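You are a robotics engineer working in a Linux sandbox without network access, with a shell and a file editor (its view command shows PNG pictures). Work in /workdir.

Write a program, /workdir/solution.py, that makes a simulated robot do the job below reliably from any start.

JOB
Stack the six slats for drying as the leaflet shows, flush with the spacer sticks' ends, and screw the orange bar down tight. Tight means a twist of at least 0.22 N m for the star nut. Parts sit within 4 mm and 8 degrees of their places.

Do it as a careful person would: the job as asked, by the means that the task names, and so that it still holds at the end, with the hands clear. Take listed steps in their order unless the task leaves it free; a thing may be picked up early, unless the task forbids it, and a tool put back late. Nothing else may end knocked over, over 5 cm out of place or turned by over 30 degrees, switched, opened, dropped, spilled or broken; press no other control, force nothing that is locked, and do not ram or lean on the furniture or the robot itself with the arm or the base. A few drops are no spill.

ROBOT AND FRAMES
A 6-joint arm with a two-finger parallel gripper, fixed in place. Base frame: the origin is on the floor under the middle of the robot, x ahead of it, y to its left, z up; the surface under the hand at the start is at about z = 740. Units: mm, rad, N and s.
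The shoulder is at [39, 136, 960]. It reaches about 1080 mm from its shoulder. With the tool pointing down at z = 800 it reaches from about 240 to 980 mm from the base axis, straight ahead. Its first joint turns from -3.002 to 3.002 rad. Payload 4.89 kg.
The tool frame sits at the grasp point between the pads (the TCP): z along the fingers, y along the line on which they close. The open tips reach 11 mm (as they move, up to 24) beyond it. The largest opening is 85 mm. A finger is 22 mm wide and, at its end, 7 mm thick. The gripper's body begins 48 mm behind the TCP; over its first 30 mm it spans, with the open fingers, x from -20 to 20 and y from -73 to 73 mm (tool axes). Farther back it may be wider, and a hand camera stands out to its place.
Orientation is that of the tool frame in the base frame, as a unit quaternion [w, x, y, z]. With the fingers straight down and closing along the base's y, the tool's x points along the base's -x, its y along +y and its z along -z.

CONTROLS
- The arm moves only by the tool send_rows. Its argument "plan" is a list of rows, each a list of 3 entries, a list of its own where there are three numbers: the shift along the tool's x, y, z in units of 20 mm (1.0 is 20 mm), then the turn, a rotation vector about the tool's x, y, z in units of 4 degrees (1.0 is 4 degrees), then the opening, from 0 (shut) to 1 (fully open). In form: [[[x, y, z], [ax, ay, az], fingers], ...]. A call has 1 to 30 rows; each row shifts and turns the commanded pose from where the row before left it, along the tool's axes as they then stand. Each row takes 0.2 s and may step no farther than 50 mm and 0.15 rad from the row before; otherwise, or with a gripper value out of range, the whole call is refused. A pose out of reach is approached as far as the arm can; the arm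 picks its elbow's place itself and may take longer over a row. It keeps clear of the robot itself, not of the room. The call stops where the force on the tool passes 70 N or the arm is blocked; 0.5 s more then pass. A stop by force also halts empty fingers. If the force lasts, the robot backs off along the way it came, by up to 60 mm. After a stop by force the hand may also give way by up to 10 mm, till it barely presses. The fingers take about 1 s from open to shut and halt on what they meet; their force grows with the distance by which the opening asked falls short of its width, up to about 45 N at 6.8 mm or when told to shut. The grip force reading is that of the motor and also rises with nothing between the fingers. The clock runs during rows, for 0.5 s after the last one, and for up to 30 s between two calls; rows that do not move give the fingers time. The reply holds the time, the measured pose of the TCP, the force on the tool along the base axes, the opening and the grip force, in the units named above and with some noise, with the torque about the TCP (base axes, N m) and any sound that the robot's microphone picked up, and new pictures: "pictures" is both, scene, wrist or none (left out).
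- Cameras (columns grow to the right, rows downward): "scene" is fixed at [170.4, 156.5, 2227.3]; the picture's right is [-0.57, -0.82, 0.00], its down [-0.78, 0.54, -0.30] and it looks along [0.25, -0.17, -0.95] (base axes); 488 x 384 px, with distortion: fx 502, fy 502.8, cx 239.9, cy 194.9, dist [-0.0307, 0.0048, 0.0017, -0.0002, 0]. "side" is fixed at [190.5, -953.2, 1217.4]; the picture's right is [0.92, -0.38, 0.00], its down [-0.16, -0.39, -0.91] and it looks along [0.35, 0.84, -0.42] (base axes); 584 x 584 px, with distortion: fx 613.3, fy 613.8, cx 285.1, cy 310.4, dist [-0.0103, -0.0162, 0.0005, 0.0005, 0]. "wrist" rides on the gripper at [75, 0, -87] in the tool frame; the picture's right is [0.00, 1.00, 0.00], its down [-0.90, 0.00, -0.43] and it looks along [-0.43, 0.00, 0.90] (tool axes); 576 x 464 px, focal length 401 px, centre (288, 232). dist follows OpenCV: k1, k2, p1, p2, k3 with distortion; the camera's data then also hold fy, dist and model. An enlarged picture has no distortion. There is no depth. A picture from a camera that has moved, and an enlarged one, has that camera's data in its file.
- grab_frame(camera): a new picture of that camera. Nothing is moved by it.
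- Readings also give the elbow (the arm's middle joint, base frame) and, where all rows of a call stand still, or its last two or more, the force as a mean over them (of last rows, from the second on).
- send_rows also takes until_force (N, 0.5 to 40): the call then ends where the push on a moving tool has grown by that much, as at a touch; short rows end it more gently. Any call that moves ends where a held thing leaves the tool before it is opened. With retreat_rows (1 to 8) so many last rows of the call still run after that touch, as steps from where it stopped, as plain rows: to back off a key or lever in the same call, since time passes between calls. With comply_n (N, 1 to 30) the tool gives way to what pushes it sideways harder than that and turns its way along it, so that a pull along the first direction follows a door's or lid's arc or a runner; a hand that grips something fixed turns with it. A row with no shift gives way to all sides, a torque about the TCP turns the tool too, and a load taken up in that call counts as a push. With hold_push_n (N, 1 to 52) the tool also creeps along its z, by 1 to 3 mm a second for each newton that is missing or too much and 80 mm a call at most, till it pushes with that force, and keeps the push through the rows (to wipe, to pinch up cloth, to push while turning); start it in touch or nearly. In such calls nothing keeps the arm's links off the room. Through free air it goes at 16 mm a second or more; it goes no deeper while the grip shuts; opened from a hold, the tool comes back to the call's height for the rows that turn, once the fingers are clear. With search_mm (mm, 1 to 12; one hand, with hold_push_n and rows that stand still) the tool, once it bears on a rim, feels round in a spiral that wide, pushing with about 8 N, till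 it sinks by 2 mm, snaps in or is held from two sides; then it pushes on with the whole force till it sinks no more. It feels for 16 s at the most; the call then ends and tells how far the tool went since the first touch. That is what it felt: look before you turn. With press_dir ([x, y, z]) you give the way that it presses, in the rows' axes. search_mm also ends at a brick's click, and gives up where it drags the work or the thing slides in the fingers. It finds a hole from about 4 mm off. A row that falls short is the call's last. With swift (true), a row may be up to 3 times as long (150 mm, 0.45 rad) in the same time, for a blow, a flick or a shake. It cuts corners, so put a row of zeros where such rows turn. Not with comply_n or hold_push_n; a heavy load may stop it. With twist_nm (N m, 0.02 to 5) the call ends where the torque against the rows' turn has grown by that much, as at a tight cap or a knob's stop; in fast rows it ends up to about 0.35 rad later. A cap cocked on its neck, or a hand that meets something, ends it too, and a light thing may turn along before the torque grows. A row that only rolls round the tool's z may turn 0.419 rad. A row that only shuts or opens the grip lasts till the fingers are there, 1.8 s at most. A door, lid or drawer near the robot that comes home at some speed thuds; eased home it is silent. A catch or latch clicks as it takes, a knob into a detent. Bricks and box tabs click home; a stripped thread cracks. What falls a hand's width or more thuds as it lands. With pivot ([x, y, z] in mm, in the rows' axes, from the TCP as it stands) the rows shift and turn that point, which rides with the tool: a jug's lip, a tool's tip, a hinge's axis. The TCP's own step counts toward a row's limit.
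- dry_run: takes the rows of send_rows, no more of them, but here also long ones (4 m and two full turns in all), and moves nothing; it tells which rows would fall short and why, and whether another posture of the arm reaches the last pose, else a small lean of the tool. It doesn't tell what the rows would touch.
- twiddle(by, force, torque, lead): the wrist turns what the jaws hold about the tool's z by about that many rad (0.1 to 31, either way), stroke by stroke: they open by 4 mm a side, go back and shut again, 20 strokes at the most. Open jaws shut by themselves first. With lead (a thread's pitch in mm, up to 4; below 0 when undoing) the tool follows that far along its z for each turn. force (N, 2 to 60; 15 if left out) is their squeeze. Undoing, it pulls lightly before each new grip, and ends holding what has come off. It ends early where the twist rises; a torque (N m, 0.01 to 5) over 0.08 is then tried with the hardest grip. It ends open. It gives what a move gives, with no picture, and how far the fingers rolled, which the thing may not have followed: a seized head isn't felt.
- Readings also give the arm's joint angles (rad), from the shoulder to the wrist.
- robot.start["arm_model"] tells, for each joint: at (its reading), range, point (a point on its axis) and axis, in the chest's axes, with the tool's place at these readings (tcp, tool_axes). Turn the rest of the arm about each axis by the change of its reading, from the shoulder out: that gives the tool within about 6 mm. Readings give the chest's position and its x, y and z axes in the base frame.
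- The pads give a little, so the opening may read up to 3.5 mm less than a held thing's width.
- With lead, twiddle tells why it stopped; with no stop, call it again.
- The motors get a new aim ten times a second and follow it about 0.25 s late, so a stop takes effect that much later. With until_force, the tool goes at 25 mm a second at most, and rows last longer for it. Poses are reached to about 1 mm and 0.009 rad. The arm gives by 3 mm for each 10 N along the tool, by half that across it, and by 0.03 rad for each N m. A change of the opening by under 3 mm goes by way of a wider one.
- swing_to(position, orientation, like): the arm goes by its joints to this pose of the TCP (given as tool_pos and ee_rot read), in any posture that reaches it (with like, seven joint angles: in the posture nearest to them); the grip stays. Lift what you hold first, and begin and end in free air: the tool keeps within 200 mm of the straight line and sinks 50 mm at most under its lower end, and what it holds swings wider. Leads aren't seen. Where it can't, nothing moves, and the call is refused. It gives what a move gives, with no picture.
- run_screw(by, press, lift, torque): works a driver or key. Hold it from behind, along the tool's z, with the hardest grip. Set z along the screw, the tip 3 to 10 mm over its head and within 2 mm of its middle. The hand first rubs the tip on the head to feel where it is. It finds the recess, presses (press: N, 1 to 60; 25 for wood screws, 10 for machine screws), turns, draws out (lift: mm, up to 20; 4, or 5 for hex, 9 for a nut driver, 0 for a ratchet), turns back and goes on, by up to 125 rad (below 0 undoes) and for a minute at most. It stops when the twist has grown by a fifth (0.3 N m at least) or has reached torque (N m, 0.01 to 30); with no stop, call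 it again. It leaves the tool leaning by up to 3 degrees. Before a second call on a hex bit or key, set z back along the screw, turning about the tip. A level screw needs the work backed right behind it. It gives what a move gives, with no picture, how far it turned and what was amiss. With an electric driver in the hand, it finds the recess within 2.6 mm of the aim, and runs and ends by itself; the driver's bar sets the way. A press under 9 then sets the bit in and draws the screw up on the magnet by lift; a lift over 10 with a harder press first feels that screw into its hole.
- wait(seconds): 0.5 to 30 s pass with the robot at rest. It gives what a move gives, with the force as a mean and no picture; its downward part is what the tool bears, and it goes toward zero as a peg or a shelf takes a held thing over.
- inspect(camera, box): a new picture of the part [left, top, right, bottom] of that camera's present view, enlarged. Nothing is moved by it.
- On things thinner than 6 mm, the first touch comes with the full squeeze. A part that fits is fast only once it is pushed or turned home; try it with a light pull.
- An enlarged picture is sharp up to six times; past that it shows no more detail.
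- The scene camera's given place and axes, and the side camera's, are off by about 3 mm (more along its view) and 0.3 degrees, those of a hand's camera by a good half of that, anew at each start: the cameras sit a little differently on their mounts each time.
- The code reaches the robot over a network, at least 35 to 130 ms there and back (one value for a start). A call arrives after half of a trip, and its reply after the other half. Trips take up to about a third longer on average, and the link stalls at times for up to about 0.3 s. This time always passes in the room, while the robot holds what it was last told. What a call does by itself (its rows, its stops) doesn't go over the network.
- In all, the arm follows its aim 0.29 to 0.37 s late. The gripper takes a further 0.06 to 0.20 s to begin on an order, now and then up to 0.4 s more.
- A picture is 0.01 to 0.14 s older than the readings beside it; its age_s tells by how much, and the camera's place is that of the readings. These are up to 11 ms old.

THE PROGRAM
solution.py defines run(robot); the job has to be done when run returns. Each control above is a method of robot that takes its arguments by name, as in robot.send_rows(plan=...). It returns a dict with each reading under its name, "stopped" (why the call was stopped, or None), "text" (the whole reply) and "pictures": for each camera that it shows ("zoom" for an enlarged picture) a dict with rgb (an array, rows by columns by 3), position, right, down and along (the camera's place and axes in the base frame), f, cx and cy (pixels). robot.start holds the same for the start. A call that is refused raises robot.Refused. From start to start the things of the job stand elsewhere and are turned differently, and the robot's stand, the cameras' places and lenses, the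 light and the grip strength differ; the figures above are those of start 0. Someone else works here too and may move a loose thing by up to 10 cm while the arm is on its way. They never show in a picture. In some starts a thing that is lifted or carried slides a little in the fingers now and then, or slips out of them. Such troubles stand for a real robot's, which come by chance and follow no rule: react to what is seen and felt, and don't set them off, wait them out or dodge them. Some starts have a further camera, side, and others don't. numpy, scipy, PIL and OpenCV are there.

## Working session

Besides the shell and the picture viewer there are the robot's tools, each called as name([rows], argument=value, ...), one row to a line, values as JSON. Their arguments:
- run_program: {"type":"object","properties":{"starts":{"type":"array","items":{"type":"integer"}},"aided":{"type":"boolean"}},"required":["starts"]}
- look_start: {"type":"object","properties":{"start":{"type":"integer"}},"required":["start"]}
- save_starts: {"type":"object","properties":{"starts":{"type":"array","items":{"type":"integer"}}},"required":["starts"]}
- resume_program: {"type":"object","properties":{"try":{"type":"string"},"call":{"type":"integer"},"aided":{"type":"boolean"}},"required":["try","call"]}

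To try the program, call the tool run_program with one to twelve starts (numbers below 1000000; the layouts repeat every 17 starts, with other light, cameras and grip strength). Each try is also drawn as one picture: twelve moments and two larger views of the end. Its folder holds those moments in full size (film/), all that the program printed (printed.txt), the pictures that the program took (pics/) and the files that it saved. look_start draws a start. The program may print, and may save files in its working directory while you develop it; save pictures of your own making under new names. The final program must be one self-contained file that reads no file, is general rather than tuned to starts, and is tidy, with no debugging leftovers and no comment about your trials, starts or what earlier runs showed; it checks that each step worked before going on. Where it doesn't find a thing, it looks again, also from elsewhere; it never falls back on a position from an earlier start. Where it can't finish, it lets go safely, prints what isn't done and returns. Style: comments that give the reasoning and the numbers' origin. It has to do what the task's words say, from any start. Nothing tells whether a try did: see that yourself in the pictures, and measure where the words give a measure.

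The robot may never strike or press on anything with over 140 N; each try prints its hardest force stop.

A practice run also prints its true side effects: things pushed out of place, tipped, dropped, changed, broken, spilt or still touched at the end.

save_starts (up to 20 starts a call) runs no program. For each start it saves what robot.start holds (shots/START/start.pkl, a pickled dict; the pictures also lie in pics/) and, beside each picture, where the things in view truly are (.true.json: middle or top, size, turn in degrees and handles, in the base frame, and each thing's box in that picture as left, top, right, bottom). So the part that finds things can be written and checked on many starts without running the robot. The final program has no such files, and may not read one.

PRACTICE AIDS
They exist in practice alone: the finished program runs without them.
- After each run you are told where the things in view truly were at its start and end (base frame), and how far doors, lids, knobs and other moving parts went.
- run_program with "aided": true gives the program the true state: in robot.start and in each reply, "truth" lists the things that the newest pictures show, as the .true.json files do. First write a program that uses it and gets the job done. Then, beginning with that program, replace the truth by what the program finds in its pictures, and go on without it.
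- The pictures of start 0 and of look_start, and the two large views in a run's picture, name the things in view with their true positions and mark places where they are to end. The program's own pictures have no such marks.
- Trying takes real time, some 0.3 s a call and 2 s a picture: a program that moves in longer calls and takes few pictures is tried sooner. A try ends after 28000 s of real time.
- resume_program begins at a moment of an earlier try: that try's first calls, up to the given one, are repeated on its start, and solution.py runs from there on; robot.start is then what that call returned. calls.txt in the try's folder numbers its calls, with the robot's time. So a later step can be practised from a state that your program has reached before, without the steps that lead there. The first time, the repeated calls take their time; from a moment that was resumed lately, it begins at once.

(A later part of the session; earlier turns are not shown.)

```bash
cd /workdir; cat src/d_job.py
```

```text
# ------------------------------------------------------------------------------------ grasps

class Grasp:
    """A way to take a part, which is the tool's pose in the part's frame.

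    The plain grasp is upright and square to the part. Near the wall or at the end of the arm's
    reach the hand leans about its closing line (pitch) or across it (roll), or stands askew and
    lets the closing pads turn the part. The fingertips end at floor mm over the part's foot.
    """

    def __init__(self, kind, floor, way, back, pitch, skew, roll, slack):
        def pose(skew, roll):
            attitude = turn(z=skew) @ DOWN @ turn(y=pitch) @ turn(x=roll)
            tip, half = tip_reach(kind.grip), kind.grip / 2 + 7 + slack
            lowest = apply(attitude, np.insert(rectangle(-11, 11, -half, half), 2, tip, 1))[:, 2].min()
            pad = apply(attitude, [0, 0, tip - 6])
            return turn(z=way) @ shift(back - pad[0], -pad[1], floor - lowest) @ attitude

        self.tool, self.skew = pose(skew, roll), skew if kind is STICK else 0.0
        self.held = inverse(pose(0.0, 0.0))
        across = 38.0 if kind is NUT else kind.grip / np.cos(skew) + 22 * abs(np.tan(skew))
        self.opening = across + 2 * slack
        usual, leeway = GRIP_PLACE[kind]
        self.plain = pitch == 0 and skew == 0 and abs(back - usual) <= leeway
        self.cost = (np.degrees(abs(pitch) + 0.7 * abs(skew) + 2 * abs(roll)) - slack
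                     + 0.25 * abs(back - usual) + (0 if self.plain else 30))


# How far beyond its middle, as the camera sees it, a part is held, and by how much that may
# vary. The stick's hole must stay clear of the palm (20 mm) and the rod (4 mm); the bar is held
# so that one of its holes is in view.
GRIP_PLACE = {SLAT: (0, 20), STICK: (29, 0), BAR: (-18, 9), NUT: (0, 0)}


@functools.lru_cache(maxsize=None)
def grasps(kind, floor):
    """The ways to take a part, the best first."""
    backs = {SLAT: (0, -20, 20, -60, 60), STICK: (29, 0, -29, -48, 48), BAR: (-18, -27, -9, 20),
             NUT: (0,)}[kind]
    skews = {STICK: (0, -20, 20, -35, 35, -50, 50), NUT: (0, -15, 15, 30)}.get(kind, (0,))
    rolls = (0, -4, 4, -8, 8) if kind in (SLAT, BAR) else (0,)
    pitches = (0, -12, 12, -22, 22, -32, 32, -42, 42)
    return sorted((Grasp(kind, floor, way, back, *np.radians(angles), slack)
                   for way in np.arange(0, 6.2, kind.period) for back in backs
                   for angles in itertools.product(pitches, skews, rolls) for slack in (5, 3)),
                  key=lambda grasp: grasp.cost)


# --------------------------------------------------------------------------------------- job

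NUT_FLOOR = 7.0                 # the nut's knob begins 8 mm over its foot


class Step:
    """A part's place in the stack; floor is the fingertips' height over its foot."""

    def __init__(self, kind, target, floor):
        self.kind, self.target, self.floor = kind, target, floor
        self.part = None

    def error(self, part):
        return (apart(part.pose, self.target),
                abs(wrap(heading(part.pose) - heading(self.target), self.kind.period)))


def leaflet_steps():
    steps = []
    for course in range(3):
        z = BEARER_TOP + course * COURSE
        steps += [Step(SLAT, flat(0, y, z), 2.5) for y in (SLAT_Y, -SLAT_Y)]
        if course < 2:
            # Beside the end wall the lowest stick is held high, for the knuckles' sake.
            steps += [Step(STICK, flat(x, 0, z + SLAT.height, np.pi / 2),
                           5.5 if course == 0 and x < 0 else 2.5) for x in (-ROD_X, ROD_X)]
    z += SLAT.height
    steps.append(Step(BAR, flat(0, 0, z), 2.0))
    return steps + [Step(NUT, flat(x, 0, z + BAR.height), NUT_FLOOR) for x in (-ROD_X, ROD_X)]


def upright(x, y, z, yaw=np.pi / 2):
    return flat(x, y, z, yaw) @ DOWN


# From 320 mm over the bench the hand camera sees about 580 x 600 mm, mostly ahead of itself.
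SURVEY = [(-270, -195), (-290, 40), (0, -60), (380, 40), (450, -195), (90, -195)]
SURVEY_Z = BENCH + 320.0
STACK_SPACE = Box((-123, 123), (-67, 67), (BENCH, CARRY_Z))
# Shifts along and across a placed part, and turns, from which a look for it starts.
SEARCH_ON_STACK = {SLAT: ((0, 6, 12), (0, -5, 5, -10, 10), (0, -0.05, 0.05)),
                   STICK: ((0,), (0,), np.arange(-0.5, 0.51, 0.06)), BAR: ((0,), (0,), (0,))}
TIGHT = 0.35                    # N m: the 0.22 asked for, and a margin for the reading's noise


class Job:
    def __init__(self, robot):
        self.robot, self.hand = robot, Hand(robot)
        self.steps = leaflet_steps()
        self.room = []          # the wall and the leaflet
        self.loose = []
        self.held = None        # with its pose in the tool's frame
        self.tight = False

    def solids(self, but=None):
        parts = self.loose + [step.part for step in self.steps if step.part]
        return (self.room + JIG_SOLIDS + [PLATE]
                + [box for part in parts if part is not but for box in part.boxes()])

    # ------------------------------------------------------------------------------ travel

    def route(self, start, goal):
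        """Poses from start to goal that keep hand and load clear of the wall and the leaflet:
        straight if that is free, else by way of points over the bench's open front part."""
        hand = self.hand

        def room_at(pose):
            room = hand.room(pose, hand.width, self.room)
            if self.held:
                room = min(room, clearance(apply(pose @ self.held.pose, self.held.kind.points),
                                           self.room))
            return room if abs(posture(hand.frame @ pose)[1]) < 3.0 else -1.0

        def over(pose, x, y):
            return shift(x - pose[0, 3], y - pose[1, 3]) @ pose

        def length(corners):
            return sum(apart(a, b) + 20 for a, b in zip(corners, corners[1:]))

        spots = list(itertools.product((-300, -150, 0, 150, 300), (-150, -30, 70)))
        ways = [[start, goal]]
        ways += [[start, over(end, *spot), goal] for spot in spots for end in (start, goal)]
        ways += [[start, over(start, *a), over(goal, *b), goal] for a in spots for b in spots]
        needed = min(12.0, room_at(start) - 1, room_at(goal) - 1)
        for corners in sorted(ways, key=length):
            poses = [hand.within_reach(pose) for a, b in zip(corners, corners[1:])
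                     for pose in hand.line(a, b, 36.0)]
            if all(room_at(pose) >= needed for pose in poses):
                return poses
        raise Setback("no free way for the hand")

    def rising(self):
        """The way up to carrying height: straight at first, then inward if reach demands it."""
        hand = self.hand
        if hand.aim[2, 3] > CARRY_Z - 1:
            return [hand.aim]
        clear = at_height(hand.aim, min(hand.aim[2, 3] + 40, CARRY_Z))
        return (hand.line(hand.aim, clear, 14.0)
                + hand.line(clear, hand.within_reach(at_height(clear, CARRY_Z)), 30.0))

    def travel(self, goal):
        up = self.rising()
        above = self.hand.within_reach(at_height(goal, max(goal[2, 3], CARRY_Z)))
        down = self.hand.line(above, goal, 30.0) if goal[2, 3] < CARRY_Z - 1 else []
        self.hand.trim = np.zeros(3)
        self.hand.follow(up + self.route(up[-1], above) + down)

    def look_from(self, pose):
        self.travel(pose)
        return self.hand.look()

    # ------------------------------------------------------------------------------ finding

    def find_jig(self):
        """Takes the bench frame from the jig. The arm may hide it from the scene camera, so
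        that is asked again with the hand drawn back to either side."""
        hand = self.hand
        for place in (None, (300, -330), (330, 330), (520, -100)):
            if place:
                hand.use_frame(np.eye(4))
                hand.move(upright(*place, SURVEY_Z + 40, 0.0))
            scene = View(self.robot.grab_frame(camera="scene")["pictures"]["scene"])
            frame, score = spot_jig(scene, SHOULDER)
            if score < 0.45:
                continue
            hand.use_frame(frame)
            view = self.look_from(upright(0, -60, SURVEY_Z))
            # The end wall, blue like the plate, draws the rough match up to 25 mm toward itself.
            rough, _ = spot_jig(view, apply(inverse(hand.frame), SHOULDER))
            frame, _, support = max((fit_jig([view], rough @ shift(x)) for x in (0, 8, 16, 24, -8)),
                                    key=lambda fit: fit[2])
            if support > 0.55:
                hand.use_frame(hand.frame @ frame)
                hand.grey = bench_grey(hand.view(hand.reply))
                return
        raise Setback("the jig is not to be seen")

    def survey_pictures(self, nudge=0.0):
        replies = []
        for x, y in SURVEY:
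            self.look_from(upright(x + nudge, y - nudge, SURVEY_Z))
            replies.append(self.hand.reply)
        return replies

    def find_room(self, views):
        leaflet, clear = find_leaflet(views[1:4])
        if clear < 0.5:
            raise Setback("the leaflet is not to be seen")
        wall = find_wall(views[:2])
        self.room = leaflet + [Box((wall - 300, wall), (-1500, 1000), (0, 2500))]

    def calibrate(self, high):
        """Measures the jig and the hand camera's mounting, given to about 1.7 mm and 0.17
        degrees, closely enough for holes with 0.75 mm of play."""
        views = [high] + [self.look_from(upright(*pose)) for pose in (
            (0, -100, 920), (-45, 0, 960, 0.0), (0, -15, 940), (45, 0, 960, np.pi))]
        frame, mount, support = fit_jig(views, np.eye(4), (1.0,) * 3 + (0.002,) * 3)
        if support < 0.65:
            raise Setback("the jig's edges do not fit its model")
        self.hand.use_frame(self.hand.frame @ frame)
        self.hand.mount = self.hand.mount @ mount

    def prepare(self):
        self.find_jig()
        replies = self.survey_pictures()
        views = [self.hand.view(reply) for reply in replies]
        self.find_room(views)
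        self.calibrate(views[2])
        views = [self.hand.view(reply) for reply in replies]
        self.find_room(views)
        self.find_loose(views)

    def wanted(self, kind):
        return sum(step.kind is kind and not step.part for step in self.steps)

    def find_loose(self, views):
        """Finds the parts still wanted: flat on the bench, or else fallen on something."""
        self.loose = []
        solids = self.solids()
        stack = [step.part for step in self.steps if step.part]
        top = next(step for step in self.steps if not step.part).target[2, 3]
        for z, sigma in ((BENCH, LYING), (BENCH + 10, LOOSE), (top, LOOSE), (top + 15, LOOSE)):
            for kind in KINDS:
                missing = self.wanted(kind) - sum(part.kind is kind for part in self.loose)
                known = [part for part in self.loose + stack if part.kind is kind]
                if missing:
                    self.loose += find_parts(views, kind, missing, solids, z, sigma, known)

    def survey(self, nudge=0.0):
        self.hand.opening = 85.0
        self.find_loose([self.hand.view(reply) for reply in self.survey_pictures(nudge)])

    # ------------------------------------------------------------------------------ taking

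    def best_grasp(self, part, floor, plain=False):
        """The first grasp with 2 mm of room, or else the tight one with the most. Returns it
        with a rating, the lower the better."""
        hand = self.hand
        others = self.solids(but=part)
        obstacles = others + part.boxes() + [Box((-900, 900), (-900, 900), (0, BENCH - 2))]
        best = (np.inf, None)
        for grasp in grasps(part.kind, floor):
            tool = part.pose @ grasp.tool
            if (plain and not grasp.plain) or grasp.cost >= best[0]:
                break
            if grasp.opening > 85 or not hand.reaches(shift(z=45) @ tool):
                continue
            room = hand.room(tool, grasp.opening, obstacles)
            if grasp.skew and room > -1:
                pivot = shift(tool[0, 3], tool[1, 3])
                room = min([room] + [clearance(apply(
                    pivot @ turn(z=share * grasp.skew) @ inverse(pivot) @ part.pose,
                    part.kind.points), others) for share in (0.3, 0.6, 1.0)])
            rating = grasp.cost + 25 * max(0.0, 2 - room)
            if room > -1 and rating < best[0]:
                best = (rating, grasp)
        return best

    def take(self, part, floor):
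        """Looks at the part from 60 mm over the grasp, and takes it where it then lies."""
        hand, kind = self.hand, part.kind
        for _ in range(3):
            grasp = self.best_grasp(part, floor)[1]
            if not grasp:
                raise Setback(f"no room for the fingers at the {kind.name}")
            hand.opening = grasp.opening
            above = hand.within_reach(shift(z=60) @ part.pose @ grasp.tool)
            if apart(hand.aim, above) < 25 and abs(rotvec(inverse(hand.aim) @ above)).max() < 0.3:
                hand.move(above)
            else:
                self.travel(above)
            view, solids = hand.look(), self.solids(but=part)
            seen = fit_part([view], kind, part.pose, LYING, (20, 12, 6, 3), (3, 2), solids)
            if seen.support < 0.7 and part.pose[2, 3] > BENCH + 1:
                seen = max([seen, fit_part([view], kind, part.pose, LOOSE, (), (8, 5, 3, 2), solids)],
                           key=lambda fit: fit.support)
            if seen.support < 0.45:
                raise Setback(f"the {kind.name} is not where it was")
            moved = np.abs(apply(seen.pose, kind.points) - apply(part.pose, kind.points)).max()
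            part.pose = seen.pose
            if moved < 4:
                break
        tool = part.pose @ grasp.tool
        hand.move(shift(z=28) @ tool, 16.0)
        hand.settle(shift(z=28) @ tool, 0.8)
        if hand.feel(tool, 2.5, 6.0):
            raise Setback(f"the fingers met something at the {kind.name}")
        hand.settle(tool, 0.8)
        hand.grip(0.0)
        if not kind.grip - 4.5 < hand.width < kind.grip + (6 if kind is NUT else 2):
            hand.grip(grasp.opening)
            raise Setback(f"the fingers did not close on the {kind.name}")
        self.loose.remove(part)
        self.held = Part(kind, shift(z=(inverse(hand.pose) @ tool)[2, 3]) @ grasp.held)
        return grasp

    def measure_held(self):
        """Finds where the part sits in the fingers, in which it may have slid."""
        hand, kind = self.hand, self.held.kind
        hand.look()
        view = View(hand.reply["pictures"]["wrist"], hand.frame @ hand.pose, hand.mount, hand.grey,
                    finger_boxes(hand.width))
        best = fit_part([view], kind, self.held.pose, GRIPPED, (), (8, 5, 3, 2))
        if best.support < 0.85:
            slid = max((fit_part([view], kind, self.held.pose @ shift(x, 0, z) @ turn(y=pitch), SLID,
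                                 (), (10, 5, 3, 2))
                        for x in ((0,) if kind is SLAT else (0, -4, 4, -8, 8)) for z in (0, -4)
                        for pitch in (0, -0.12, 0.12)), key=lambda part: part.support)
            # The freer fit always does a little better; only a clear gain shows a slide.
            if slid.support > best.support + 0.12:
                best = slid
        if best.support < 0.45:
            raise Setback(f"the {kind.name} is not seen in the fingers")
        self.held = best

    def let_go(self):
        """Opens by 3.5 mm a side, and returns the part where it was let go."""
        part = Part(self.held.kind, self.hand.pose @ self.held.pose)
        self.hand.grip(max(self.hand.width, part.kind.grip) + 7)
        self.held = None
        return part

    def put_aside(self):
        """Lays the held part on the nearest free place where a plain grasp can take it."""
        hand, kind = self.hand, self.held.kind
        now = hand.pose @ self.held.pose
        solids = self.solids()
        places = [flat(x, y, BENCH, yaw) for x in range(-360, 481, 30) for y in range(-180, 121, 30)
                  for yaw in (heading(now), np.pi / 2, -np.pi / 2)]
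        for place in sorted(places, key=lambda place: apart(place, now)):
            tool = place @ inverse(self.held.pose)
            if (hand.reaches(at_height(tool, CARRY_Z))
                    and posture(hand.frame @ upright(*place[:2, 3], CARRY_Z))[2] < LONGEST_SPAN - 50
                    and clearance(apply(place, kind.points), solids) > 30
                    and hand.room(tool, hand.width + 10, solids) > 10):
                break
        else:
            raise Setback(f"no free place for the {kind.name}")
        self.travel(shift(z=35) @ tool)
        self.measure_held()
        tool = place @ inverse(self.held.pose)
        if hand.feel(shift(z=5) @ tool, 2.5):
            raise Setback("something lies on the free place")
        hand.feel(shift(z=-2) @ tool)
        self.let_go()
        self.loose.append(Part(kind, place))

    # ------------------------------------------------------------------------------ placing

    def plan_place(self, step):
        """The part's target, turned whichever of its equal ways suits the hand, and the gap
        over it at which the hand has room to open: 0 except beside the end wall."""
        hand, solids = self.hand, self.solids()
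        options = []
        for way in np.arange(0, 6.2, step.kind.period):
            target = step.target @ turn(z=way)
            tool = target @ inverse(self.held.pose)
            if hand.reaches(at_height(tool, CARRY_Z)):
                last = posture(hand.frame @ tool)[1]
                options += [(gap, abs(last), target) for gap in range(13)
                            if hand.room(shift(z=gap) @ tool, step.kind.grip + 7, solids) > 0.7][:1]
        if not options:
            raise Setback(f"the {step.kind.name} cannot be placed as it is held")
        gap, _, target = min(options, key=lambda option: option[:2])
        return target, gap

    def lay_slat(self, target):
        """Its ends are out of the camera's view, so the slat is lowered 12 mm short of its place
        and felt against the end wall, which is 3 mm past that place."""
        hand = self.hand
        tool = target @ inverse(self.held.pose)
        hand.move(shift(12, 0, hand.aim[2, 3] - tool[2, 3]) @ tool)
        if hand.feel(shift(12, 0, 4) @ tool, 3.5, 4.0):
            raise Setback("the slat met something on its way down")
        hand.settle(shift(12, 0, 4) @ tool)
        if not hand.feel(shift(-20, 0, 4) @ tool, 0.9):
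            raise Setback("the slat did not reach the end wall")
        tool = shift(hand.pose[0, 3] + 2.7 - tool[0, 3]) @ tool
        hand.settle(shift(z=3) @ tool)
        hand.feel(shift(z=-4) @ tool, 0.8)

    def thread(self, target, gap):
        """Lowers the held stick or bar over the rods, till it rests or hangs gap mm over its seat.

        The holes have 0.75 mm of play, about the arm's own error. So the hand yields to a rod's
        sideways push, and where the part catches, on a rod's top or its shank, the hand circles
        with a light press till it drops.
        """
        hand = self.hand
        seat = target[2, 3]
        end = seat + gap if gap else seat - 4

        def tool(z):
            return at_height(target, z) @ inverse(self.held.pose)

        foot, last_touch, stalls = ROD_TOP + 3, np.inf, 0
        hand.settle(tool(foot), point=self.held.pose[:3, 3])
        hand.follow([], still=4)
        free = hand.force
        while foot > end:
            ledge = max(z for z in (ROD_TOP, SHANK_TOP, end + 4, -np.inf) if z < foot + 2.9)
            near = foot < ledge + 3.1
            goal = max(end, ledge - 4 if near else max(foot - 15, ledge + 3))
            touched = hand.feel(tool(goal), 0.7 if near else 1.5, 3.0 if near else 5.0, still=3)
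            foot = (hand.pose @ self.held.pose)[2, 3] if touched else goal
            if touched and foot < seat + gap + 1.6:
                return
            push = (hand.force - free) * [1, 1, 0]
            if np.linalg.norm(push) > (1.8 if touched else 1.0):
                # The arm gives by 0.15 mm for each N; a little more frees the hole's wall.
                hand.trim = hand.trim + np.clip(0.22 * push, -1, 1)
                hand.move(tool(foot))
            if touched:
                stalls, last_touch = stalls + 1 if foot > last_touch - 1.5 else 1, foot
                if stalls > 3 and foot < seat + gap + 6:
                    return      # it rests, having slid down in the fingers
                if stalls > 6:
                    raise Setback(f"the {self.held.kind.name} does not go down the rod")
                radius = min(0.7 + 0.5 * stalls, 3.5 if foot > ROD_TOP - 3 else 2.2)
                shares = np.arange(1, 25) / 24
                hand.follow([shift(*hand.trim) @ shift(
                    *(radius * np.sin(np.pi * share) * np.array([np.cos(angle), np.sin(angle)])))
                    @ tool(foot - min(1.4, 8 * share))
                    for share, angle in zip(shares, 6 * np.pi * shares + stalls)])
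                hand.move(tool(foot - 0.7))

    def start_nut(self, target):
        """Sets the nut on the rod, whose plain tip goes 7 mm into it before the thread begins."""
        hand = self.hand
        for _ in range(3):
            tool = at_height(target, ROD_TOP) @ inverse(self.held.pose)
            hand.settle(shift(z=4) @ tool, point=self.held.pose[:3, 3])
            hand.feel(shift(z=-10) @ tool, 0.8)
            hand.feel_for_hole()
            if (hand.pose @ self.held.pose)[2, 3] < ROD_TOP - 4.5:
                return
            hand.move(shift(z=20) @ tool)
            self.measure_held()
        raise Setback("the star nut does not go on the rod")

    def turn_nut(self, x, foot, yaw):
        """Centres the open fingers on a nut and turns it till it is tight; the thread is M8."""
        hand = self.hand
        hand.settle(upright(x, 0, foot + NUT_FLOOR + tip_reach(NUT.grip), yaw))
        for _ in range(5):
            if "rose to the torque" in hand.twiddle(by=31, force=15, lead=1.25, torque=TIGHT):
                return
        raise Setback("the star nut does not come tight")

    def place(self, step):
        hand = self.hand
        target, _ = self.plan_place(step)
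        self.travel(at_height(target @ inverse(self.held.pose), CARRY_Z))
        self.measure_held()
        target, gap = self.plan_place(step)
        if step.kind is SLAT:
            self.lay_slat(target)
        elif step.kind is NUT:
            self.start_nut(target)
        else:
            self.thread(target, gap)
        part = self.let_go()
        if step.kind is NUT:
            self.turn_nut(target[0, 3], part.pose[2, 3], heading(hand.aim @ DOWN))
        step.part = Part(step.kind, target)

    # ------------------------------------------------------------------------------ checking

    def inspect(self, step):
        """Looks along the course just worked on, from over its near end. A part that is not
        well within the 4 mm and 8 degrees allowed counts as loose again."""
        hand, kind = self.hand, step.kind
        hand.follow(self.rising())
        hand.opening = 85.0
        yaw = np.round(heading(hand.aim @ DOWN) / (np.pi / 2)) * np.pi / 2
        view = self.look_from(flat(0, 0, max(CARRY_Z, step.target[2, 3] + 140), yaw)
                              @ shift(70 - kind.outline[:, 0].max()) @ DOWN)
        lost = False
        for other in self.steps:
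            if other.part and other.target[2, 3] == step.target[2, 3]:
                solids = self.solids(but=other.part)
                starts = [(0, 0, 0)] + list(itertools.product(*SEARCH_ON_STACK[kind]))
                seen = other.part
                seen.support = 0.0
                for x, y, yaw in starts:
                    fit = fit_part([view], kind, other.target @ flat(x, y, 0, yaw),
                                   LYING if kind is SLAT else THREADED, (), (6, 4, 2, 2), solids)
                    seen = fit if fit.support > seen.support + 0.05 else seen
                    if seen.support > 0.65:
                        break
                other.part = seen
                off, turned = other.error(seen)
                if seen.support < 0.4:
                    other.part, lost = None, True
                elif off > 2.8 or turned > np.radians(4):
                    other.part = None
                    self.loose.append(seen)
        if lost:
            raise Setback(f"a {kind.name} is not in its place")

    def check_nut(self, step):
        """Tries a nut's twist again, since the other nut draws the bar down under it; then feels
        for its top with shut fingers, as a nut that jammed on the thread is tight too."""
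        hand, x = self.hand, step.target[0, 3]
        top = step.target[2, 3] + NUT.height
        hand.follow(self.rising())
        hand.opening = 50.0
        self.travel(upright(x, 0, top + 45))
        view = hand.look()
        nut = max((fit_part([view], NUT, step.target @ turn(z=yaw), THREADED, (), (6, 4, 3, 2))
                   for yaw in np.arange(6) * NUT.period / 6), key=lambda part: part.support)
        yaw = np.pi / 2 + wrap(heading(nut.pose) - np.pi / 2, NUT.period)
        hand.move(upright(x, 0, top + 35, yaw))
        self.turn_nut(x, step.target[2, 3] + 1, yaw)
        hand.move(at_height(hand.aim, top + 35), 14.0)
        hand.grip(0.0)
        hand.feel(at_height(hand.aim, top + tip_reach(0) - 5), 0.8)
        high = hand.pose[2, 3] - tip_reach(0) - top
        hand.move(at_height(hand.aim, top + 45))
        return high

    # ------------------------------------------------------------------------------ the whole

    def do(self, step):
        """One attempt at a step. What lies astray on the jig is dealt with first."""
        astray = [part for part in self.loose if part.pose[2, 3] > BEARER_TOP - 5
                  and clearance(apply(part.pose, part.kind.points), [STACK_SPACE]) < 0]
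        parts = ([max(astray, key=lambda part: part.pose[2, 3])] if astray
                 else [part for part in self.loose if part.kind is step.kind])
        if not parts:
            raise Setback(f"no {step.kind.name} is to be seen")
        part = min(parts, key=lambda part: self.best_grasp(part, step.floor)[0])
        if self.take(part, step.floor).plain and part.kind is step.kind:
            self.place(step)
            if step.kind is not NUT:
                self.inspect(step)
        else:
            self.put_aside()

    def free_hand(self):
        """Lays down what the fingers still hold, and lifts the hand clear."""
        hand = self.hand
        if self.held:
            hand.follow([], still=3)
            if hand.width > self.held.kind.grip - 6:
                self.put_aside()
            self.held = None
        hand.follow(self.rising())

    def work(self):
        self.prepare()
        setbacks, look_again = 0, False
        for _ in range(4 * len(self.steps)):
            step = next((step for step in self.steps if not step.part), None)
            if not step:
                break
            try:
                if look_again:
                    self.free_hand()
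                    self.survey(25.0 * (setbacks % 3))
                    look_again = False
                self.do(step)
            except Setback as setback:
                setbacks, look_again = setbacks + 1, True
                print(f"Trying again: {setback}.")
                if setbacks > 5:
                    raise
        else:
            raise Setback("the parts do not stay in their places")
        for step in self.steps[-2:]:
            if self.check_nut(step) > 2.0:
                raise Setback("a star nut is tight, but not down on the bar")
        self.hand.opening = 85.0
        self.travel(upright(0, -100, SURVEY_Z))


def run(robot):
    job = Job(robot)
    try:
        job.work()
        print("Done.")
    except (Setback, robot.Refused) as trouble:
        print(f"Not finished: {trouble}.")
```

```bash
cd /workdir; cat dev/tail.py dev/build.sh dev/sum.py dev/load.py; python3 dev/sum.py 012
```

```text
# ======== development only
import pickle as _pk, time as _tm, traceback as _tb
np.set_printoptions(suppress=True,precision=1,linewidth=200)
_LOG=open('log.txt','w'); _REC=[]; _G={}
def _log(*a): print(f"[{_G['job'].hand.reply.get('t',0):.0f}]" if 'job' in _G else '',*a,file=_LOG,flush=True)
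def _six(T): return f"({T[0,3]:.1f},{T[1,3]:.1f},{T[2,3]:.1f}|{np.degrees(rotvec(T)).round(1)})"
_NAME={'slat':'fresh sawn slat'}
def _truth(kind,pose):
    h=_G['job'].hand; T=[t for t in (h.reply.get('truth') or []) if t['name']==_NAME.get(kind.name,kind.name)]
    if not T: return ''
    c=pose@shift(z=kind.height/2); t=min(T,key=lambda t:np.linalg.norm(apply(inverse(h.frame),t['centre'])-c[:3,3]))
    return f"truth-est {apply(inverse(h.frame),t['centre'])-c[:3,3]} yaw {np.degrees(wrap(np.radians(t.get('yaw',0))-heading(h.frame@c),kind.period)):.1f} tilt {t.get('tilt')}"
class _Rob:
    def __init__(s,r): s._r=r; s.start=r.start; s.Refused=r.Refused; _REC.append(('start',{},r.start))
    def __getattr__(s,n):
        def f(**k):
            r=getattr(s._r,n)(**k); _REC.append((n,k,r))
            if n=='twiddle': _log('  twiddle',k,'|',' '.join(l for l in r['text'].split('\n') if 'rolled' in l or 'stopped' in l or 'sound' in l),r['tool_pos'][2],r['width'])
            elif 'sound' in r.get('text',''): _log('  SOUND',[l for l in r['text'].split('\n') if 'sound' in l])
            return r
        return f
def _wrap(cls,name,after):
    old=getattr(cls,name)
    def new(s,*a,**k):
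        try: r=old(s,*a,**k)
        except Setback as e:
            if not getattr(e,'said',0): _log('SETBACK in',name,e,'call',len(_REC)-1,_six(_G['job'].hand.pose)); e.said=1
            raise
        after(s,r,*a,**k); return r
    setattr(cls,name,new)
_wrap(Job,'calibrate',lambda s,r,*a:_log('frame',_six(s.hand.frame),'mount',_six(s.hand.mount),'grey',round(s.hand.grey,2)))
_wrap(Job,'find_loose',lambda s,r,*a:_log('loose',' '.join(f"{p.kind.name.split()[-1]}({p.pose[0,3]:.0f},{p.pose[1,3]:.0f},{p.pose[2,3]:.0f};{p.support:.2f})" for p in s.loose)))
_wrap(Job,'take',lambda s,r,p,*a:_log('TOOK',p.kind.name,_six(p.pose),f"cost {r.cost:.0f} plain {r.plain} w {s.hand.width} F {s.hand.reply['grasp_force']} call {len(_REC)-1}"))
_wrap(Job,'measure_held',lambda s,r:_log('  held',_six(DOWN@s.held.pose),f"sup {s.held.support:.2f}",_truth(s.held.kind,s.hand.pose@s.held.pose),'call',len(_REC)-1))
_wrap(Job,'let_go',lambda s,r:_log('  let go',_six(r.pose)))
_wrap(Job,'inspect',lambda s,r,st:[_log('  seen',_six(o.part.pose),f"sup {o.part.support:.2f}",_truth(o.kind,o.part.pose),'call',len(_REC)-1) for o in s.steps if o.part and o.target[2,3]==st.target[2,3]])
for _n in ('do','free_hand','prepare','place','put_aside'): _wrap(Job,_n,lambda *a,**k:None)
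def _feel(s,r,goal,*a,**k):
    j=_G['job']
    if j.held and (r or k.get('still')): _log('    feel',r,_six(s.pose@j.held.pose),'err',(s.pose-goal)[:2,3],'F',s.force)
_wrap(Hand,'feel',_feel)
_wrap(Job,'check_nut',lambda s,r,*a:_log('NUT high',round(r,1)))
_wrap(Hand,'feel_for_hole',lambda s,r:_log('    search',_six(s.pose@_G['job'].held.pose),s.reply['stopped']))
_oi=Job.__init__
def _ni(s,r): _oi(s,r); _G['job']=s
Job.__init__=_ni
_run=run
def run(robot):
    try: _run(_Rob(robot))
    except Exception: print(_tb.format_exc()[-1500:])
    _log('END'); _pk.dump(_REC,open('rec.pkl','wb'))
cd /workdir; if [ "$1" = final ]; then cat src/*.py > solution.py; else cat src/*.py dev/tail.py > solution.py; fi; python3 -m py_compile solution.py; python3 -m pyflakes solution.py 2>/dev/null; wc -l solution.py
import sys,re,glob
for d in sorted(glob.glob(f'/workdir/runs/{sys.argv[1]}_start*'),key=lambda x:int(x.split('start')[-1])):
    L=open(d+'/log.txt').read().split('\n'); out=[]; cur=''
    for l in L:
        if 'TOOK' in l:
            m=re.search(r'TOOK (.*?) \(.*cost (\S+) plain (\w+)',l); out.append(' '+m[1].split()[-1][:2]+('' if m[2]=='-5' else f'c{m[2]}')+':')
        elif 'feel True' in l and out and not out[-1].startswith(' sl'): out[-1]+='t'+re.search(r'\((.*?)\|',l)[1].split(',')[2][:3]
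        elif ' held ' in l and out and float(re.search(r'sup (\S+)',l)[1])<0.75: out[-1]+='H'+re.search(r'sup (\S+)',l)[1]
        elif ' seen ' in l and float(re.search(r'sup (\S+)',l)[1])<0.6: out[-1]+='S'+re.search(r'sup (\S+)',l)[1]
        elif 'SETBACK' in l or 'SOUND' in l: out.append('\n   '+l[:150]+'\n  ')
        elif 'twiddle' in l: out[-1]+=' r'+(re.search(r'rolled: (-?\d+)',l) or ['','?'])[1]+('!' if 'rose' in l else '')
        elif 'NUT high' in l or 'END' in l: out.append(' '+l)
    print(d.split('_')[-1],''.join(out))
import glob,pickle,time,sys
np_=None
for f in sorted(glob.glob('/workdir/src/*.py')): exec(compile(open(f).read(),f,'exec'))
np.set_printoptions(suppress=True,precision=2,linewidth=200)
def toolpose(pos,q):
    T=shift(*pos); T[:3,:3]=Rotation.from_quat([*q[1:],q[0]]).as_matrix(); return T
def mkview(s,frame=np.eye(4),mount=np.eye(4),grey=0):
    T=inverse(frame)@toolpose(s['pos'],s['q'])
    return View(s['pic'],frame,mount,grey,[b.at(T) for b in finger_boxes(s['w'])])
def draw(view,items,k=2,solids=()):
    im=cv2.resize(view.picture['rgb'][:,:,::-1],None,fx=k,fy=k,interpolation=cv2.INTER_CUBIC).copy()
    for edges,pose in items:
        P,n,f,c=find_edges(view,edges,pose,1.5,None,solids)
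        for p,cc in zip(view.project(apply(pose,P[:,0])),c):
            x,y=((p+.5)*k-.5).round().astype(int); im[y:y+1+(k>2),x:x+1+(k>2)]=(0,255,0) if cc else (0,0,255)
    return im
import re
def loadrun(name):
    rec=pickle.load(open(f'/workdir/runs/{name}/rec.pkl','rb'))
    l=[x for x in open(f'/workdir/runs/{name}/log.txt') if ' frame ' in x][0]
    n=[float(x) for x in re.findall(r'-?\d+\.\d*',l[l.index('frame'):])]
    class R: start=rec[0][2]
    h=Hand(R); h.frame=twist(np.r_[n[:3],np.radians(n[3:6])]); h.mount=twist(np.r_[n[6:9],np.radians(n[9:12])]); h.grey=n[12]
    return rec,h
def handview(h,r): return View(r['pictures']['wrist'],h.frame@h.pose_in(r),h.mount,h.grey,finger_boxes(r['width']))
def crop(im,c,w,hh):
    x=int(np.clip(c[0]-w/2,0,im.shape[1]-w)); y=int(np.clip(c[1]-hh/2,0,im.shape[0]-hh)); return im[y:y+hh,x:x+w]
  File "/workdir/dev/sum.py", line 8, in <module>
    elif ' held ' in l and out and float(re.search(r'sup (\S+)',l)[1])<0.75: out[-1]+='H'+re.search(r'sup (\S+)',l)[1]
                                         ~~~~~~~~~~~~~~~~~~~~~~~~~^^^
TypeError: 'NoneType' object is not subscriptable
```

View /workdir/start0/pics/000_side.png

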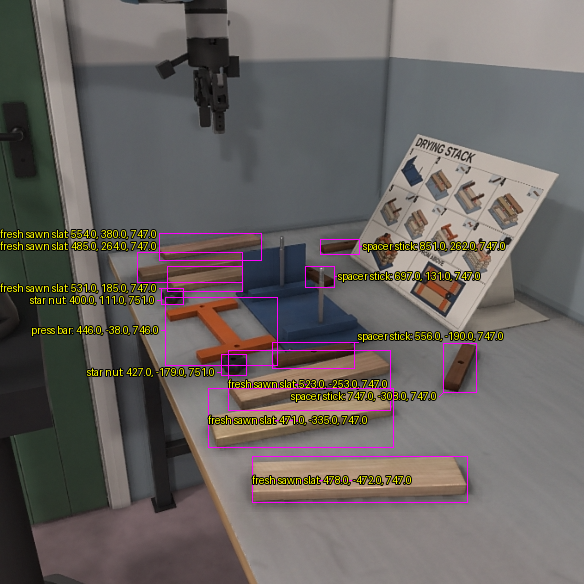

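```bash
cd /workdir; sed -i "s/elif ' held ' in l and out/elif '  held (' in l and out/" dev/sum.py; python3 dev/sum.py 012; ls runs/012_start4 runs/012_start4/film
```

```text
start2  sl: sl: st: st:t780t780 sl: sl: stc-3:t808 st:t808 sl: sl: ba:t839t837 nu:t856 r18 r15 r3! nuc57:t740 nu:t855 r18 r15 r3! r0! [1153] NUT high -0.7 r0! [1183] NUT high -1.2 [1186] END
start4 
   [62] SETBACK in take the fingers met something at the slat call 28 (497.7,-15.0,773.5|[-103.5  147.1   -0.7])
   sl: sl: st:t789 st:t778S0.59 sl:
   [340] SETBACK in place stopped in row 11: the held thing left the tool; the commanded pose is now the measured one call 172 (-315.4,-91.1,909.5|[ 108.
   sl:
   [431] SETBACK in take the arm fell short of its aim call 220 (-218.0,-105.4,789.8|[ 128.  -126.4    0.1])
   sl: st:t807 st:t839t807
   [649] SETBACK in take stopped in row 3: the held thing left the tool; the commanded pose is now the measured one call 335 (-300.5,-135.3,778.6|[ 124.9
  
   [700] SETBACK in take stopped in row 1: the held thing left the tool; the commanded pose is now the measured one call 358 (-324.2,-133.1,779.1|[ 124.8
  
   [748] SETBACK in take stopped in row 1: the held thing left the tool; the commanded pose is now the measured one call 381 (-345.8,-132.2,778.7|[ 124.2
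   [748] END
runs/012_start4:
calls.txt
film
film.png
log.txt
pics
printed.txt
rec.pkl
solution.py

runs/012_start4/film:
00_0s.png
01_22s.png
02_62s.png
03_103s.png
04_139s.png
05_179s.png
06_241s.png
07_301s.png
08_376s.png
09_474s.png
10_618s.png
11_748s.pngTraceback (most recent call last):
  File "/workdir/dev/sum.py", line 9, in <module>
    elif ' seen ' in l and float(re.search(r'sup (\S+)',l)[1])<0.6: out[-1]+='S'+re.search(r'sup (\S+)',l)[1]
                                 ~~~~~~~~~~~~~~~~~~~~~~~~~^^^
TypeError: 'NoneType' object is not subscriptable
```

```bash
cd /workdir; cut -c1-330 runs/012_start4/log.txt | tail -40; cat runs/012_start4/printed.txt
```

```text
[421]   seen (-1.8,39.3,793.0|[ 0.  -0.  -0.1]) sup 0.79 truth-est [ 1.9  0.2 -0.5] yaw 0.2 tilt 0 call 215
[431] SETBACK in take the arm fell short of its aim call 220 (-218.0,-105.4,789.8|[ 128.  -126.4    0.1])
[454] loose slat(-215,-106,740;0.85) slat(-305,-136,740;0.88) slat(-356,-111,740;0.81) bar(-15,-180,740;0.95) stick(318,166,740;0.94) stick(47,113,740;0.83) nut(147,17,740;0.85) nut(-150,-67,740;0.85)
[478] TOOK slat (-214.8,-105.9,740.0|[ 0.   0.  90.9]) cost -5 plain True w 49.7 F 41.5 call 244
[483]   held (0.1,0.0,-23.2|[-0.   0.  -0.3]) sup 0.89 truth-est [ 0.5  0.1 -0.5] yaw 0.1 tilt 0 call 246
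[498]     feel True (-2.5,-40.2,795.8|[ 0.1 -0.  -0. ]) err [17.5 -0.3] F [ 1.6 -0.5 -1. ]
[503]     feel True (0.7,-38.8,793.1|[ 0.  -0.1 -0. ]) err [0.5 1.2] F [-0.3  0.1  0.4]
[505]   let go (0.7,-38.8,793.1|[ 0.  -0.1 -0. ])
[509]   seen (0.7,39.3,793.0|[0. 0. 0.]) sup 0.93 truth-est [-0.5  0.2 -0.5] yaw 0.0 tilt 0 call 262
[509]   seen (1.3,-39.1,793.0|[ 0.  0. -0.]) sup 0.84 truth-est [-0.3  0.1 -0.5] yaw 0.1 tilt 0 call 262
[530] TOOK spacer stick (318.4,165.8,740.0|[ 0.   0.  43.1]) cost -5 plain True w 21.7 F 41.6 call 274
[537]   held (-28.9,0.1,-27.3|[  -0.1   -0.  -179.7]) sup 0.95 truth-est [-0.2 -0.4 -0. ] yaw -0.2 tilt 0 call 276
[545]     feel False (-84.9,1.3,859.4|[  0.2   0.1 -89.6]) err [-0.1  1.2] F [ 0.3 -2.  -0.2]
[550]     feel False (-85.1,1.2,843.1|[  0.3   0.1 -89.7]) err [-0.3  1. ] F [-0.1  0.  -0.3]
[551]     feel False (-84.9,1.2,842.1|[  0.3   0.1 -89.7]) err [-0.1  1. ] F [-0.2  0.2  0. ]
[555]     feel False (-85.1,0.9,836.0|[  0.2   0.1 -89.6]) err [-0.4  0.8] F [ 0.1 -0.5  0. ]
[558]     feel False (-85.0,-0.0,821.3|[  0.3   0.1 -89.7]) err [-0.2 -0.2] F [ 0.3  0.1 -0.1]
[561]     feel False (-84.0,0.5,811.3|[  0.3   0.1 -89.7]) err [0.8 0.4] F [-0.1  0.  -0.4]
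[564]     feel True (-84.2,0.3,807.7|[  0.1  -0.1 -89.6]) err [0.6 0.3] F [0.8 0.3 0.8]
[565]   let go (-84.2,0.3,807.7|[  0.1  -0.1 -89.6])
[570]   seen (-84.9,-0.0,808.0|[ 0.  0. 90.]) sup 0.98 truth-est [ 0.3 -0.2  0. ] yaw 0.1 tilt 0 call 293
[586] TOOK spacer stick (46.6,112.6,740.0|[ -0.  -0. 159.]) cost -5 plain True w 22.0 F 41.5 call 303
[590]   held (-28.6,-0.1,-26.9|[-0.   0.  -0.2]) sup 0.98 truth-est [ 0.7 -0.4 -0.1] yaw 0.0 tilt 0 call 305
[598]     feel False (86.6,0.1,858.6|[ 0.  -0.1 90.1]) err [1.5 0.1] F [ 0.3 -0.  -0.1]
[602]     feel False (85.8,0.2,843.2|[ 0.  -0.1 90.1]) err [0.8 0.2] F [-0.1 -0.  -0.2]
[603]     feel False (85.7,0.3,842.4|[ 0.  -0.1 90.1]) err [0.7 0.3] F [-0.1 -0.  -0. ]
[606]     feel True (85.7,-0.3,839.6|[ 0.  -0.1 90.1]) err [ 0.7 -0.3] F [0.6 0.3 0.8]
[614]     feel False (85.5,-0.1,835.7|[ 0.  -0.1 90.1]) err [ 0.4 -0.2] F [ 0.  -0.   0.2]
[618]     feel False (85.7,0.1,820.4|[ 0.  -0.1 90.1]) err [0.6 0. ] F [-0.  -0.1 -0.3]
[620]     feel False (86.0,0.3,811.1|[ 0.  -0.1 90.1]) err [1.  0.3] F [-0.2  0.  -0.2]
[623]     feel True (85.1,0.4,807.9|[ 0.1 -0.2 90.1]) err [0.1 0.3] F [-0.5  0.2  0.5]
[625]   let go (85.1,0.4,807.9|[ 0.1 -0.2 90.1])
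[630]   seen (-84.9,-0.0,808.0|[ 0.  0. 90.]) sup 0.79 truth-est [ 0.3 -0.2  0. ] yaw 0.1 tilt 0 call 323
[630]   seen (85.1,0.0,808.0|[ 0.   0.  90.1]) sup 1.00 truth-est [ 0.7 -0.7 -0. ] yaw -0.1 tilt 0 call 323
[649] SETBACK in take stopped in row 3: the held thing left the tool; the commanded pose is now the measured one call 335 (-300.5,-135.3,778.6|[ 124.9 -121.2   -8.8])
[673] loose slat(-379,-112,740;0.79) slat(-327,-136,740;0.75) bar(-15,-180,740;0.96) nut(147,17,740;0.88)
[700] SETBACK in take stopped in row 1: the held thing left the tool; the commanded pose is now the measured one call 358 (-324.2,-133.1,779.1|[ 124.8 -121.8   -8.9])
[725] loose slat(-350,-134,740;0.95) slat(-401,-111,740;0.69) bar(-15,-180,740;0.97) nut(147,16,740;0.93) nut(-150,-68,740;0.88)
[748] SETBACK in take stopped in row 1: the held thing left the tool; the commanded pose is now the measured one call 381 (-345.8,-132.2,778.7|[ 124.2 -122.2   -8.6])
[748] END
Trying again: the fingers met something at the slat.
Trying again: stopped in row 11: the held thing left the tool; the commanded pose is now the measured one.
Trying again: the arm fell short of its aim.
Trying again: stopped in row 3: the held thing left the tool; the commanded pose is now the measured one.
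Trying again: stopped in row 1: the held thing left the tool; the commanded pose is now the measured one.
Trying again: stopped in row 1: the held thing left the tool; the commanded pose is now the measured one.
Not finished: stopped in row 1: the held thing left the tool; the commanded pose is now the measured one.
```

```bash
cd /workdir; sed -i "s/elif ' seen ' in l and float/elif '  seen (' in l and float/" dev/sum.py; python3 dev/sum.py 012;  cut -c1-400 runs/012_start4/log.txt | grep -n -v "feel\|seen\|let go" | head -24; sed -n 22,32p runs/012_start4/calls.txt | cut -c1-250; sed -n 166,176p runs/012_start4/calls.txt | cut -c1-250
```

```text
start2  sl: sl: st: st:t780t780 sl: sl: stc-3:t808 st:t808 sl: sl: ba:t839t837 nu:t856 r18 r15 r3! nuc57:t740 nu:t855 r18 r15 r3! r0! [1153] NUT high -0.7 r0! [1183] NUT high -1.2 [1186] END
start4 
   [62] SETBACK in take the fingers met something at the slat call 28 (497.7,-15.0,773.5|[-103.5  147.1   -0.7])
   sl: sl: st:t789 st:t778S0.59 sl:
   [340] SETBACK in place stopped in row 11: the held thing left the tool; the commanded pose is now the measured one call 172 (-315.4,-91.1,909.5|[ 108.
   sl:
   [431] SETBACK in take the arm fell short of its aim call 220 (-218.0,-105.4,789.8|[ 128.  -126.4    0.1])
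   sl: st:t807 st:t839t807
   [649] SETBACK in take stopped in row 3: the held thing left the tool; the commanded pose is now the measured one call 335 (-300.5,-135.3,778.6|[ 124.9
  
   [700] SETBACK in take stopped in row 1: the held thing left the tool; the commanded pose is now the measured one call 358 (-324.2,-133.1,779.1|[ 124.8
  
   [748] SETBACK in take stopped in row 1: the held thing left the tool; the commanded pose is now the measured one call 381 (-345.8,-132.2,778.7|[ 124.2
   [748] END
start5  sl: sl: st: st:t839t778S0.56 sl: sl: stc32:t740 st:t807
   [499] SETBACK in take the fingers did not close on the spacer stick call 258 (306.3,273.6,768.6|[-47.6 131.1  18.1])
   st:t860t807 sl: sl: ba:t836 nu:t862 r17 r15 r5! nuc68:
   [974] SETBACK in measure_held the star nut is not seen in the fingers call 414 (-353.0,-116.7,808.2|[174.2  15.  -34.1])
  
   [979] SETBACK in measure_held the star nut is not seen in the fingers call 417 (-352.2,-118.7,809.8|[174.2  15.  -34.1])
  
   [984] SETBACK in measure_held the star nut is not seen in the fingers call 420 (-354.8,-120.8,808.5|[174.2  15.  -34.1])
  
   [990] SETBACK in measure_held the star nut is not seen in the fingers call 423 (-353.9,-118.2,808.4|[174.2  15.  -34.1])
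  
   [996] SETBACK in measure_held the star nut is not seen in the fingers call 426 (-353.8,-119.8,809.5|[174.2  15.  -34.1])
   [996] END
start8  sl: sl: st: st:t779S0.58 sl: sl: st:t808 st:t808 sl: sl: ba:t837 nu:t856 r17 r15 r5! nuc47:t743 nu:t855 r18 r15 r2! r0! [1092] NUT high -1.1 r0! [1123] NUT high -0.6 [1126] END
start10  sl: sl: sl: st:
   [221] SETBACK in place stopped in row 13: the held thing left the tool; the commanded pose is now the measured one call 114 (116.1,85.1,911.7|[172.2 -
   st:t839
   [330] SETBACK in take the spacer stick is not where it was call 163 (71.4,138.3,826.6|[178.6  22.5   0. ])
  
   [369] SETBACK in take the spacer stick is not where it was call 178 (68.9,137.7,825.6|[-178.4  -22.5   -0.1])
   stc42:t740 st:t862t839t837t778 sl: sl: stc71: st:t841t808
   [733] SETBACK in take the spacer stick is not where it was call 357 (116.7,150.1,834.2|[-48.7 141.1  -9.4])
  
   [772] SETBACK in take the spacer stick is not where it was call 372 (70.8,134.0,825.9|[178.5  22.5  -0.2])
  
   [811] SETBACK in take the spacer stick is not where it was call 387 (70.5,135.4,827.9|[178.3  23.8  -0.3])
   [811] END
start16  sl: sl: st:t839 st:t863t841t839t839t830t779 sl: sl: stc47:t740 st:t841t809t809 stc82: st:t863t859t839t808 sl: sl: ba:t837 nu:t863 r17 r15 r5! nu:H0.73t863 r18 r15 r3! r0! [1189] NUT high -0.9 r0! [1220] NUT high -1.1 [1223] END
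1:[44] frame (554.9,435.2,0.0|[  0.    0.  -45.1]) mount (1.4,2.7,0.4|[-0.  -0.1  0.2]) grey -0.0
2:[44] loose slat(498,-15,740;0.92) slat(212,-147,740;0.88) slat(307,-93,740;0.92) slat(-305,-137,740;0.74) slat(-215,-106,740;0.85) slat(-380,-120,740;0.75) bar(-15,-180,740;0.92) stick(-315,113,740;0.94) stick(-212,97,740;0.93) stick(318,166,740;0.94) stick(47,113,740;0.84) nut(147,16,740;0.93) nut(-150,-68,740;0.88)
3:[62] SETBACK in take the fingers met something at the slat call 28 (497.7,-15.0,773.5|[-103.5  147.1   -0.7])
4:[89] loose slat(549,-3,740;0.94) slat(212,-147,740;0.91) slat(-380,-120,740;0.94) slat(307,-93,740;0.97) slat(-305,-137,740;0.78) slat(-215,-106,740;0.89) bar(-15,-180,740;0.96) stick(-315,113,740;0.93) stick(-212,97,740;0.90) stick(318,166,740;0.96) stick(47,113,740;0.86) nut(147,16,740;0.94) nut(-206,393,765;0.73)
5:[116] TOOK slat (549.8,-2.4,740.0|[-0.   0.  67.4]) cost -5 plain True w 50.1 F 40.2 call 53
6:[122]   held (0.1,-0.2,-24.1|[ 0. -0.  0.]) sup 0.86 truth-est [ 0.2 -0.   0.1] yaw 0.0 tilt 0 call 55
11:[166] TOOK slat (212.5,-146.6,740.0|[-0.   0.  97.9]) cost -5 plain True w 50.1 F 40.9 call 81
12:[172]   held (0.8,-0.0,-24.0|[-0.   0.1  0. ]) sup 0.85 truth-est [-1.3 -0.5 -0.5] yaw -0.1 tilt 0 call 83
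18:[214] TOOK spacer stick (-313.9,112.5,740.0|[ 0.   0.  21.7]) cost -5 plain True w 22.1 F 42.3 call 109
19:[220]   held (-29.1,0.1,-31.4|[ 0.  -2.9 -0.1]) sup 0.98 truth-est [-0.  -0.1 -1.3] yaw 0.1 tilt 4 call 111
31:[281] TOOK spacer stick (-211.8,97.1,740.0|[-0.   0.  92.8]) cost -5 plain True w 21.7 F 42.2 call 144
32:[286]   held (-29.4,0.3,-26.2|[-0.   0.1 -0.1]) sup 0.96 truth-est [-0.  -0.1  0.1] yaw 0.3 tilt 0 call 146
45:[338] TOOK slat (-379.7,-119.3,740.0|[-0.   0.  88.7]) cost -5 plain True w 50.2 F 40.8 call 171
46:[340] SETBACK in place stopped in row 11: the held thing left the tool; the commanded pose is now the measured one call 172 (-315.4,-91.1,909.5|[ 108.4 -143.7   -0. ])
47:[365] loose slat(307,-93,740;0.95) slat(-215,-106,740;0.86) slat(-305,-136,740;0.76) slat(-356,-111,740;0.75) bar(-15,-180,740;0.97) stick(318,167,740;0.90) stick(47,113,740;0.93) nut(147,17,740;0.94) nut(-150,-67,740;0.90)
48:[389] TOOK slat (307.6,-93.3,740.0|[-0.  -0.  92.6]) cost -5 plain True w 50.0 F 40.6 call 197
49:[394]   held (0.2,-0.1,-23.1|[-0.   0.1 -0.2]) sup 0.77 truth-est [ 0.9 -0.  -0.4] yaw -0.1 tilt 0 call 199
54:[431] SETBACK in take the arm fell short of its aim call 220 (-218.0,-105.4,789.8|[ 128.  -126.4    0.1])
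55:[454] loose slat(-215,-106,740;0.85) slat(-305,-136,740;0.88) slat(-356,-111,740;0.81) bar(-15,-180,740;0.95) stick(318,166,740;0.94) stick(47,113,740;0.83) nut(147,17,740;0.85) nut(-150,-67,740;0.85)
56:[478] TOOK slat (-214.8,-105.9,740.0|[ 0.   0.  90.9]) cost -5 plain True w 49.7 F 41.5 call 244
57:[483]   held (0.1,0.0,-23.2|[-0.   0.  -0.3]) sup 0.89 truth-est [ 0.5  0.1 -0.5] yaw 0.1 tilt 0 call 246
63:[530] TOOK spacer stick (318.4,165.8,740.0|[ 0.   0.  43.1]) cost -5 plain True w 21.7 F 41.6 call 274
64:[537]   held (-28.9,0.1,-27.3|[  -0.1   -0.  -179.7]) sup 0.95 truth-est [-0.2 -0.4 -0. ] yaw -0.2 tilt 0 call 276
74:[586] TOOK spacer stick (46.6,112.6,740.0|[ -0.  -0. 159.]) cost -5 plain True w 22.0 F 41.5 call 303
22 42.8 s send_rows
23 43.6 s send_rows
24 56.6 s send_rows
25 57.5 s send_rows
26 58.5 s send_rows
27 59.4 s send_rows
28 62.5 s send_rows
29 64.5 s send_rows
30 70.2 s send_rows
31 71.1 s send_rows
32 73.4 s send_rows
166 330.3 s send_rows
167 331.2 s send_rows
168 334.2 s send_rows
169 335.1 s send_rows
170 336.0 s send_rows
171 337.6 s send_rows
172 340.4 s send_rows
173 341.7 s send_rows
174 342.5 s send_rows
175 345.8 s send_rows
176 346.8 s send_rows
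```

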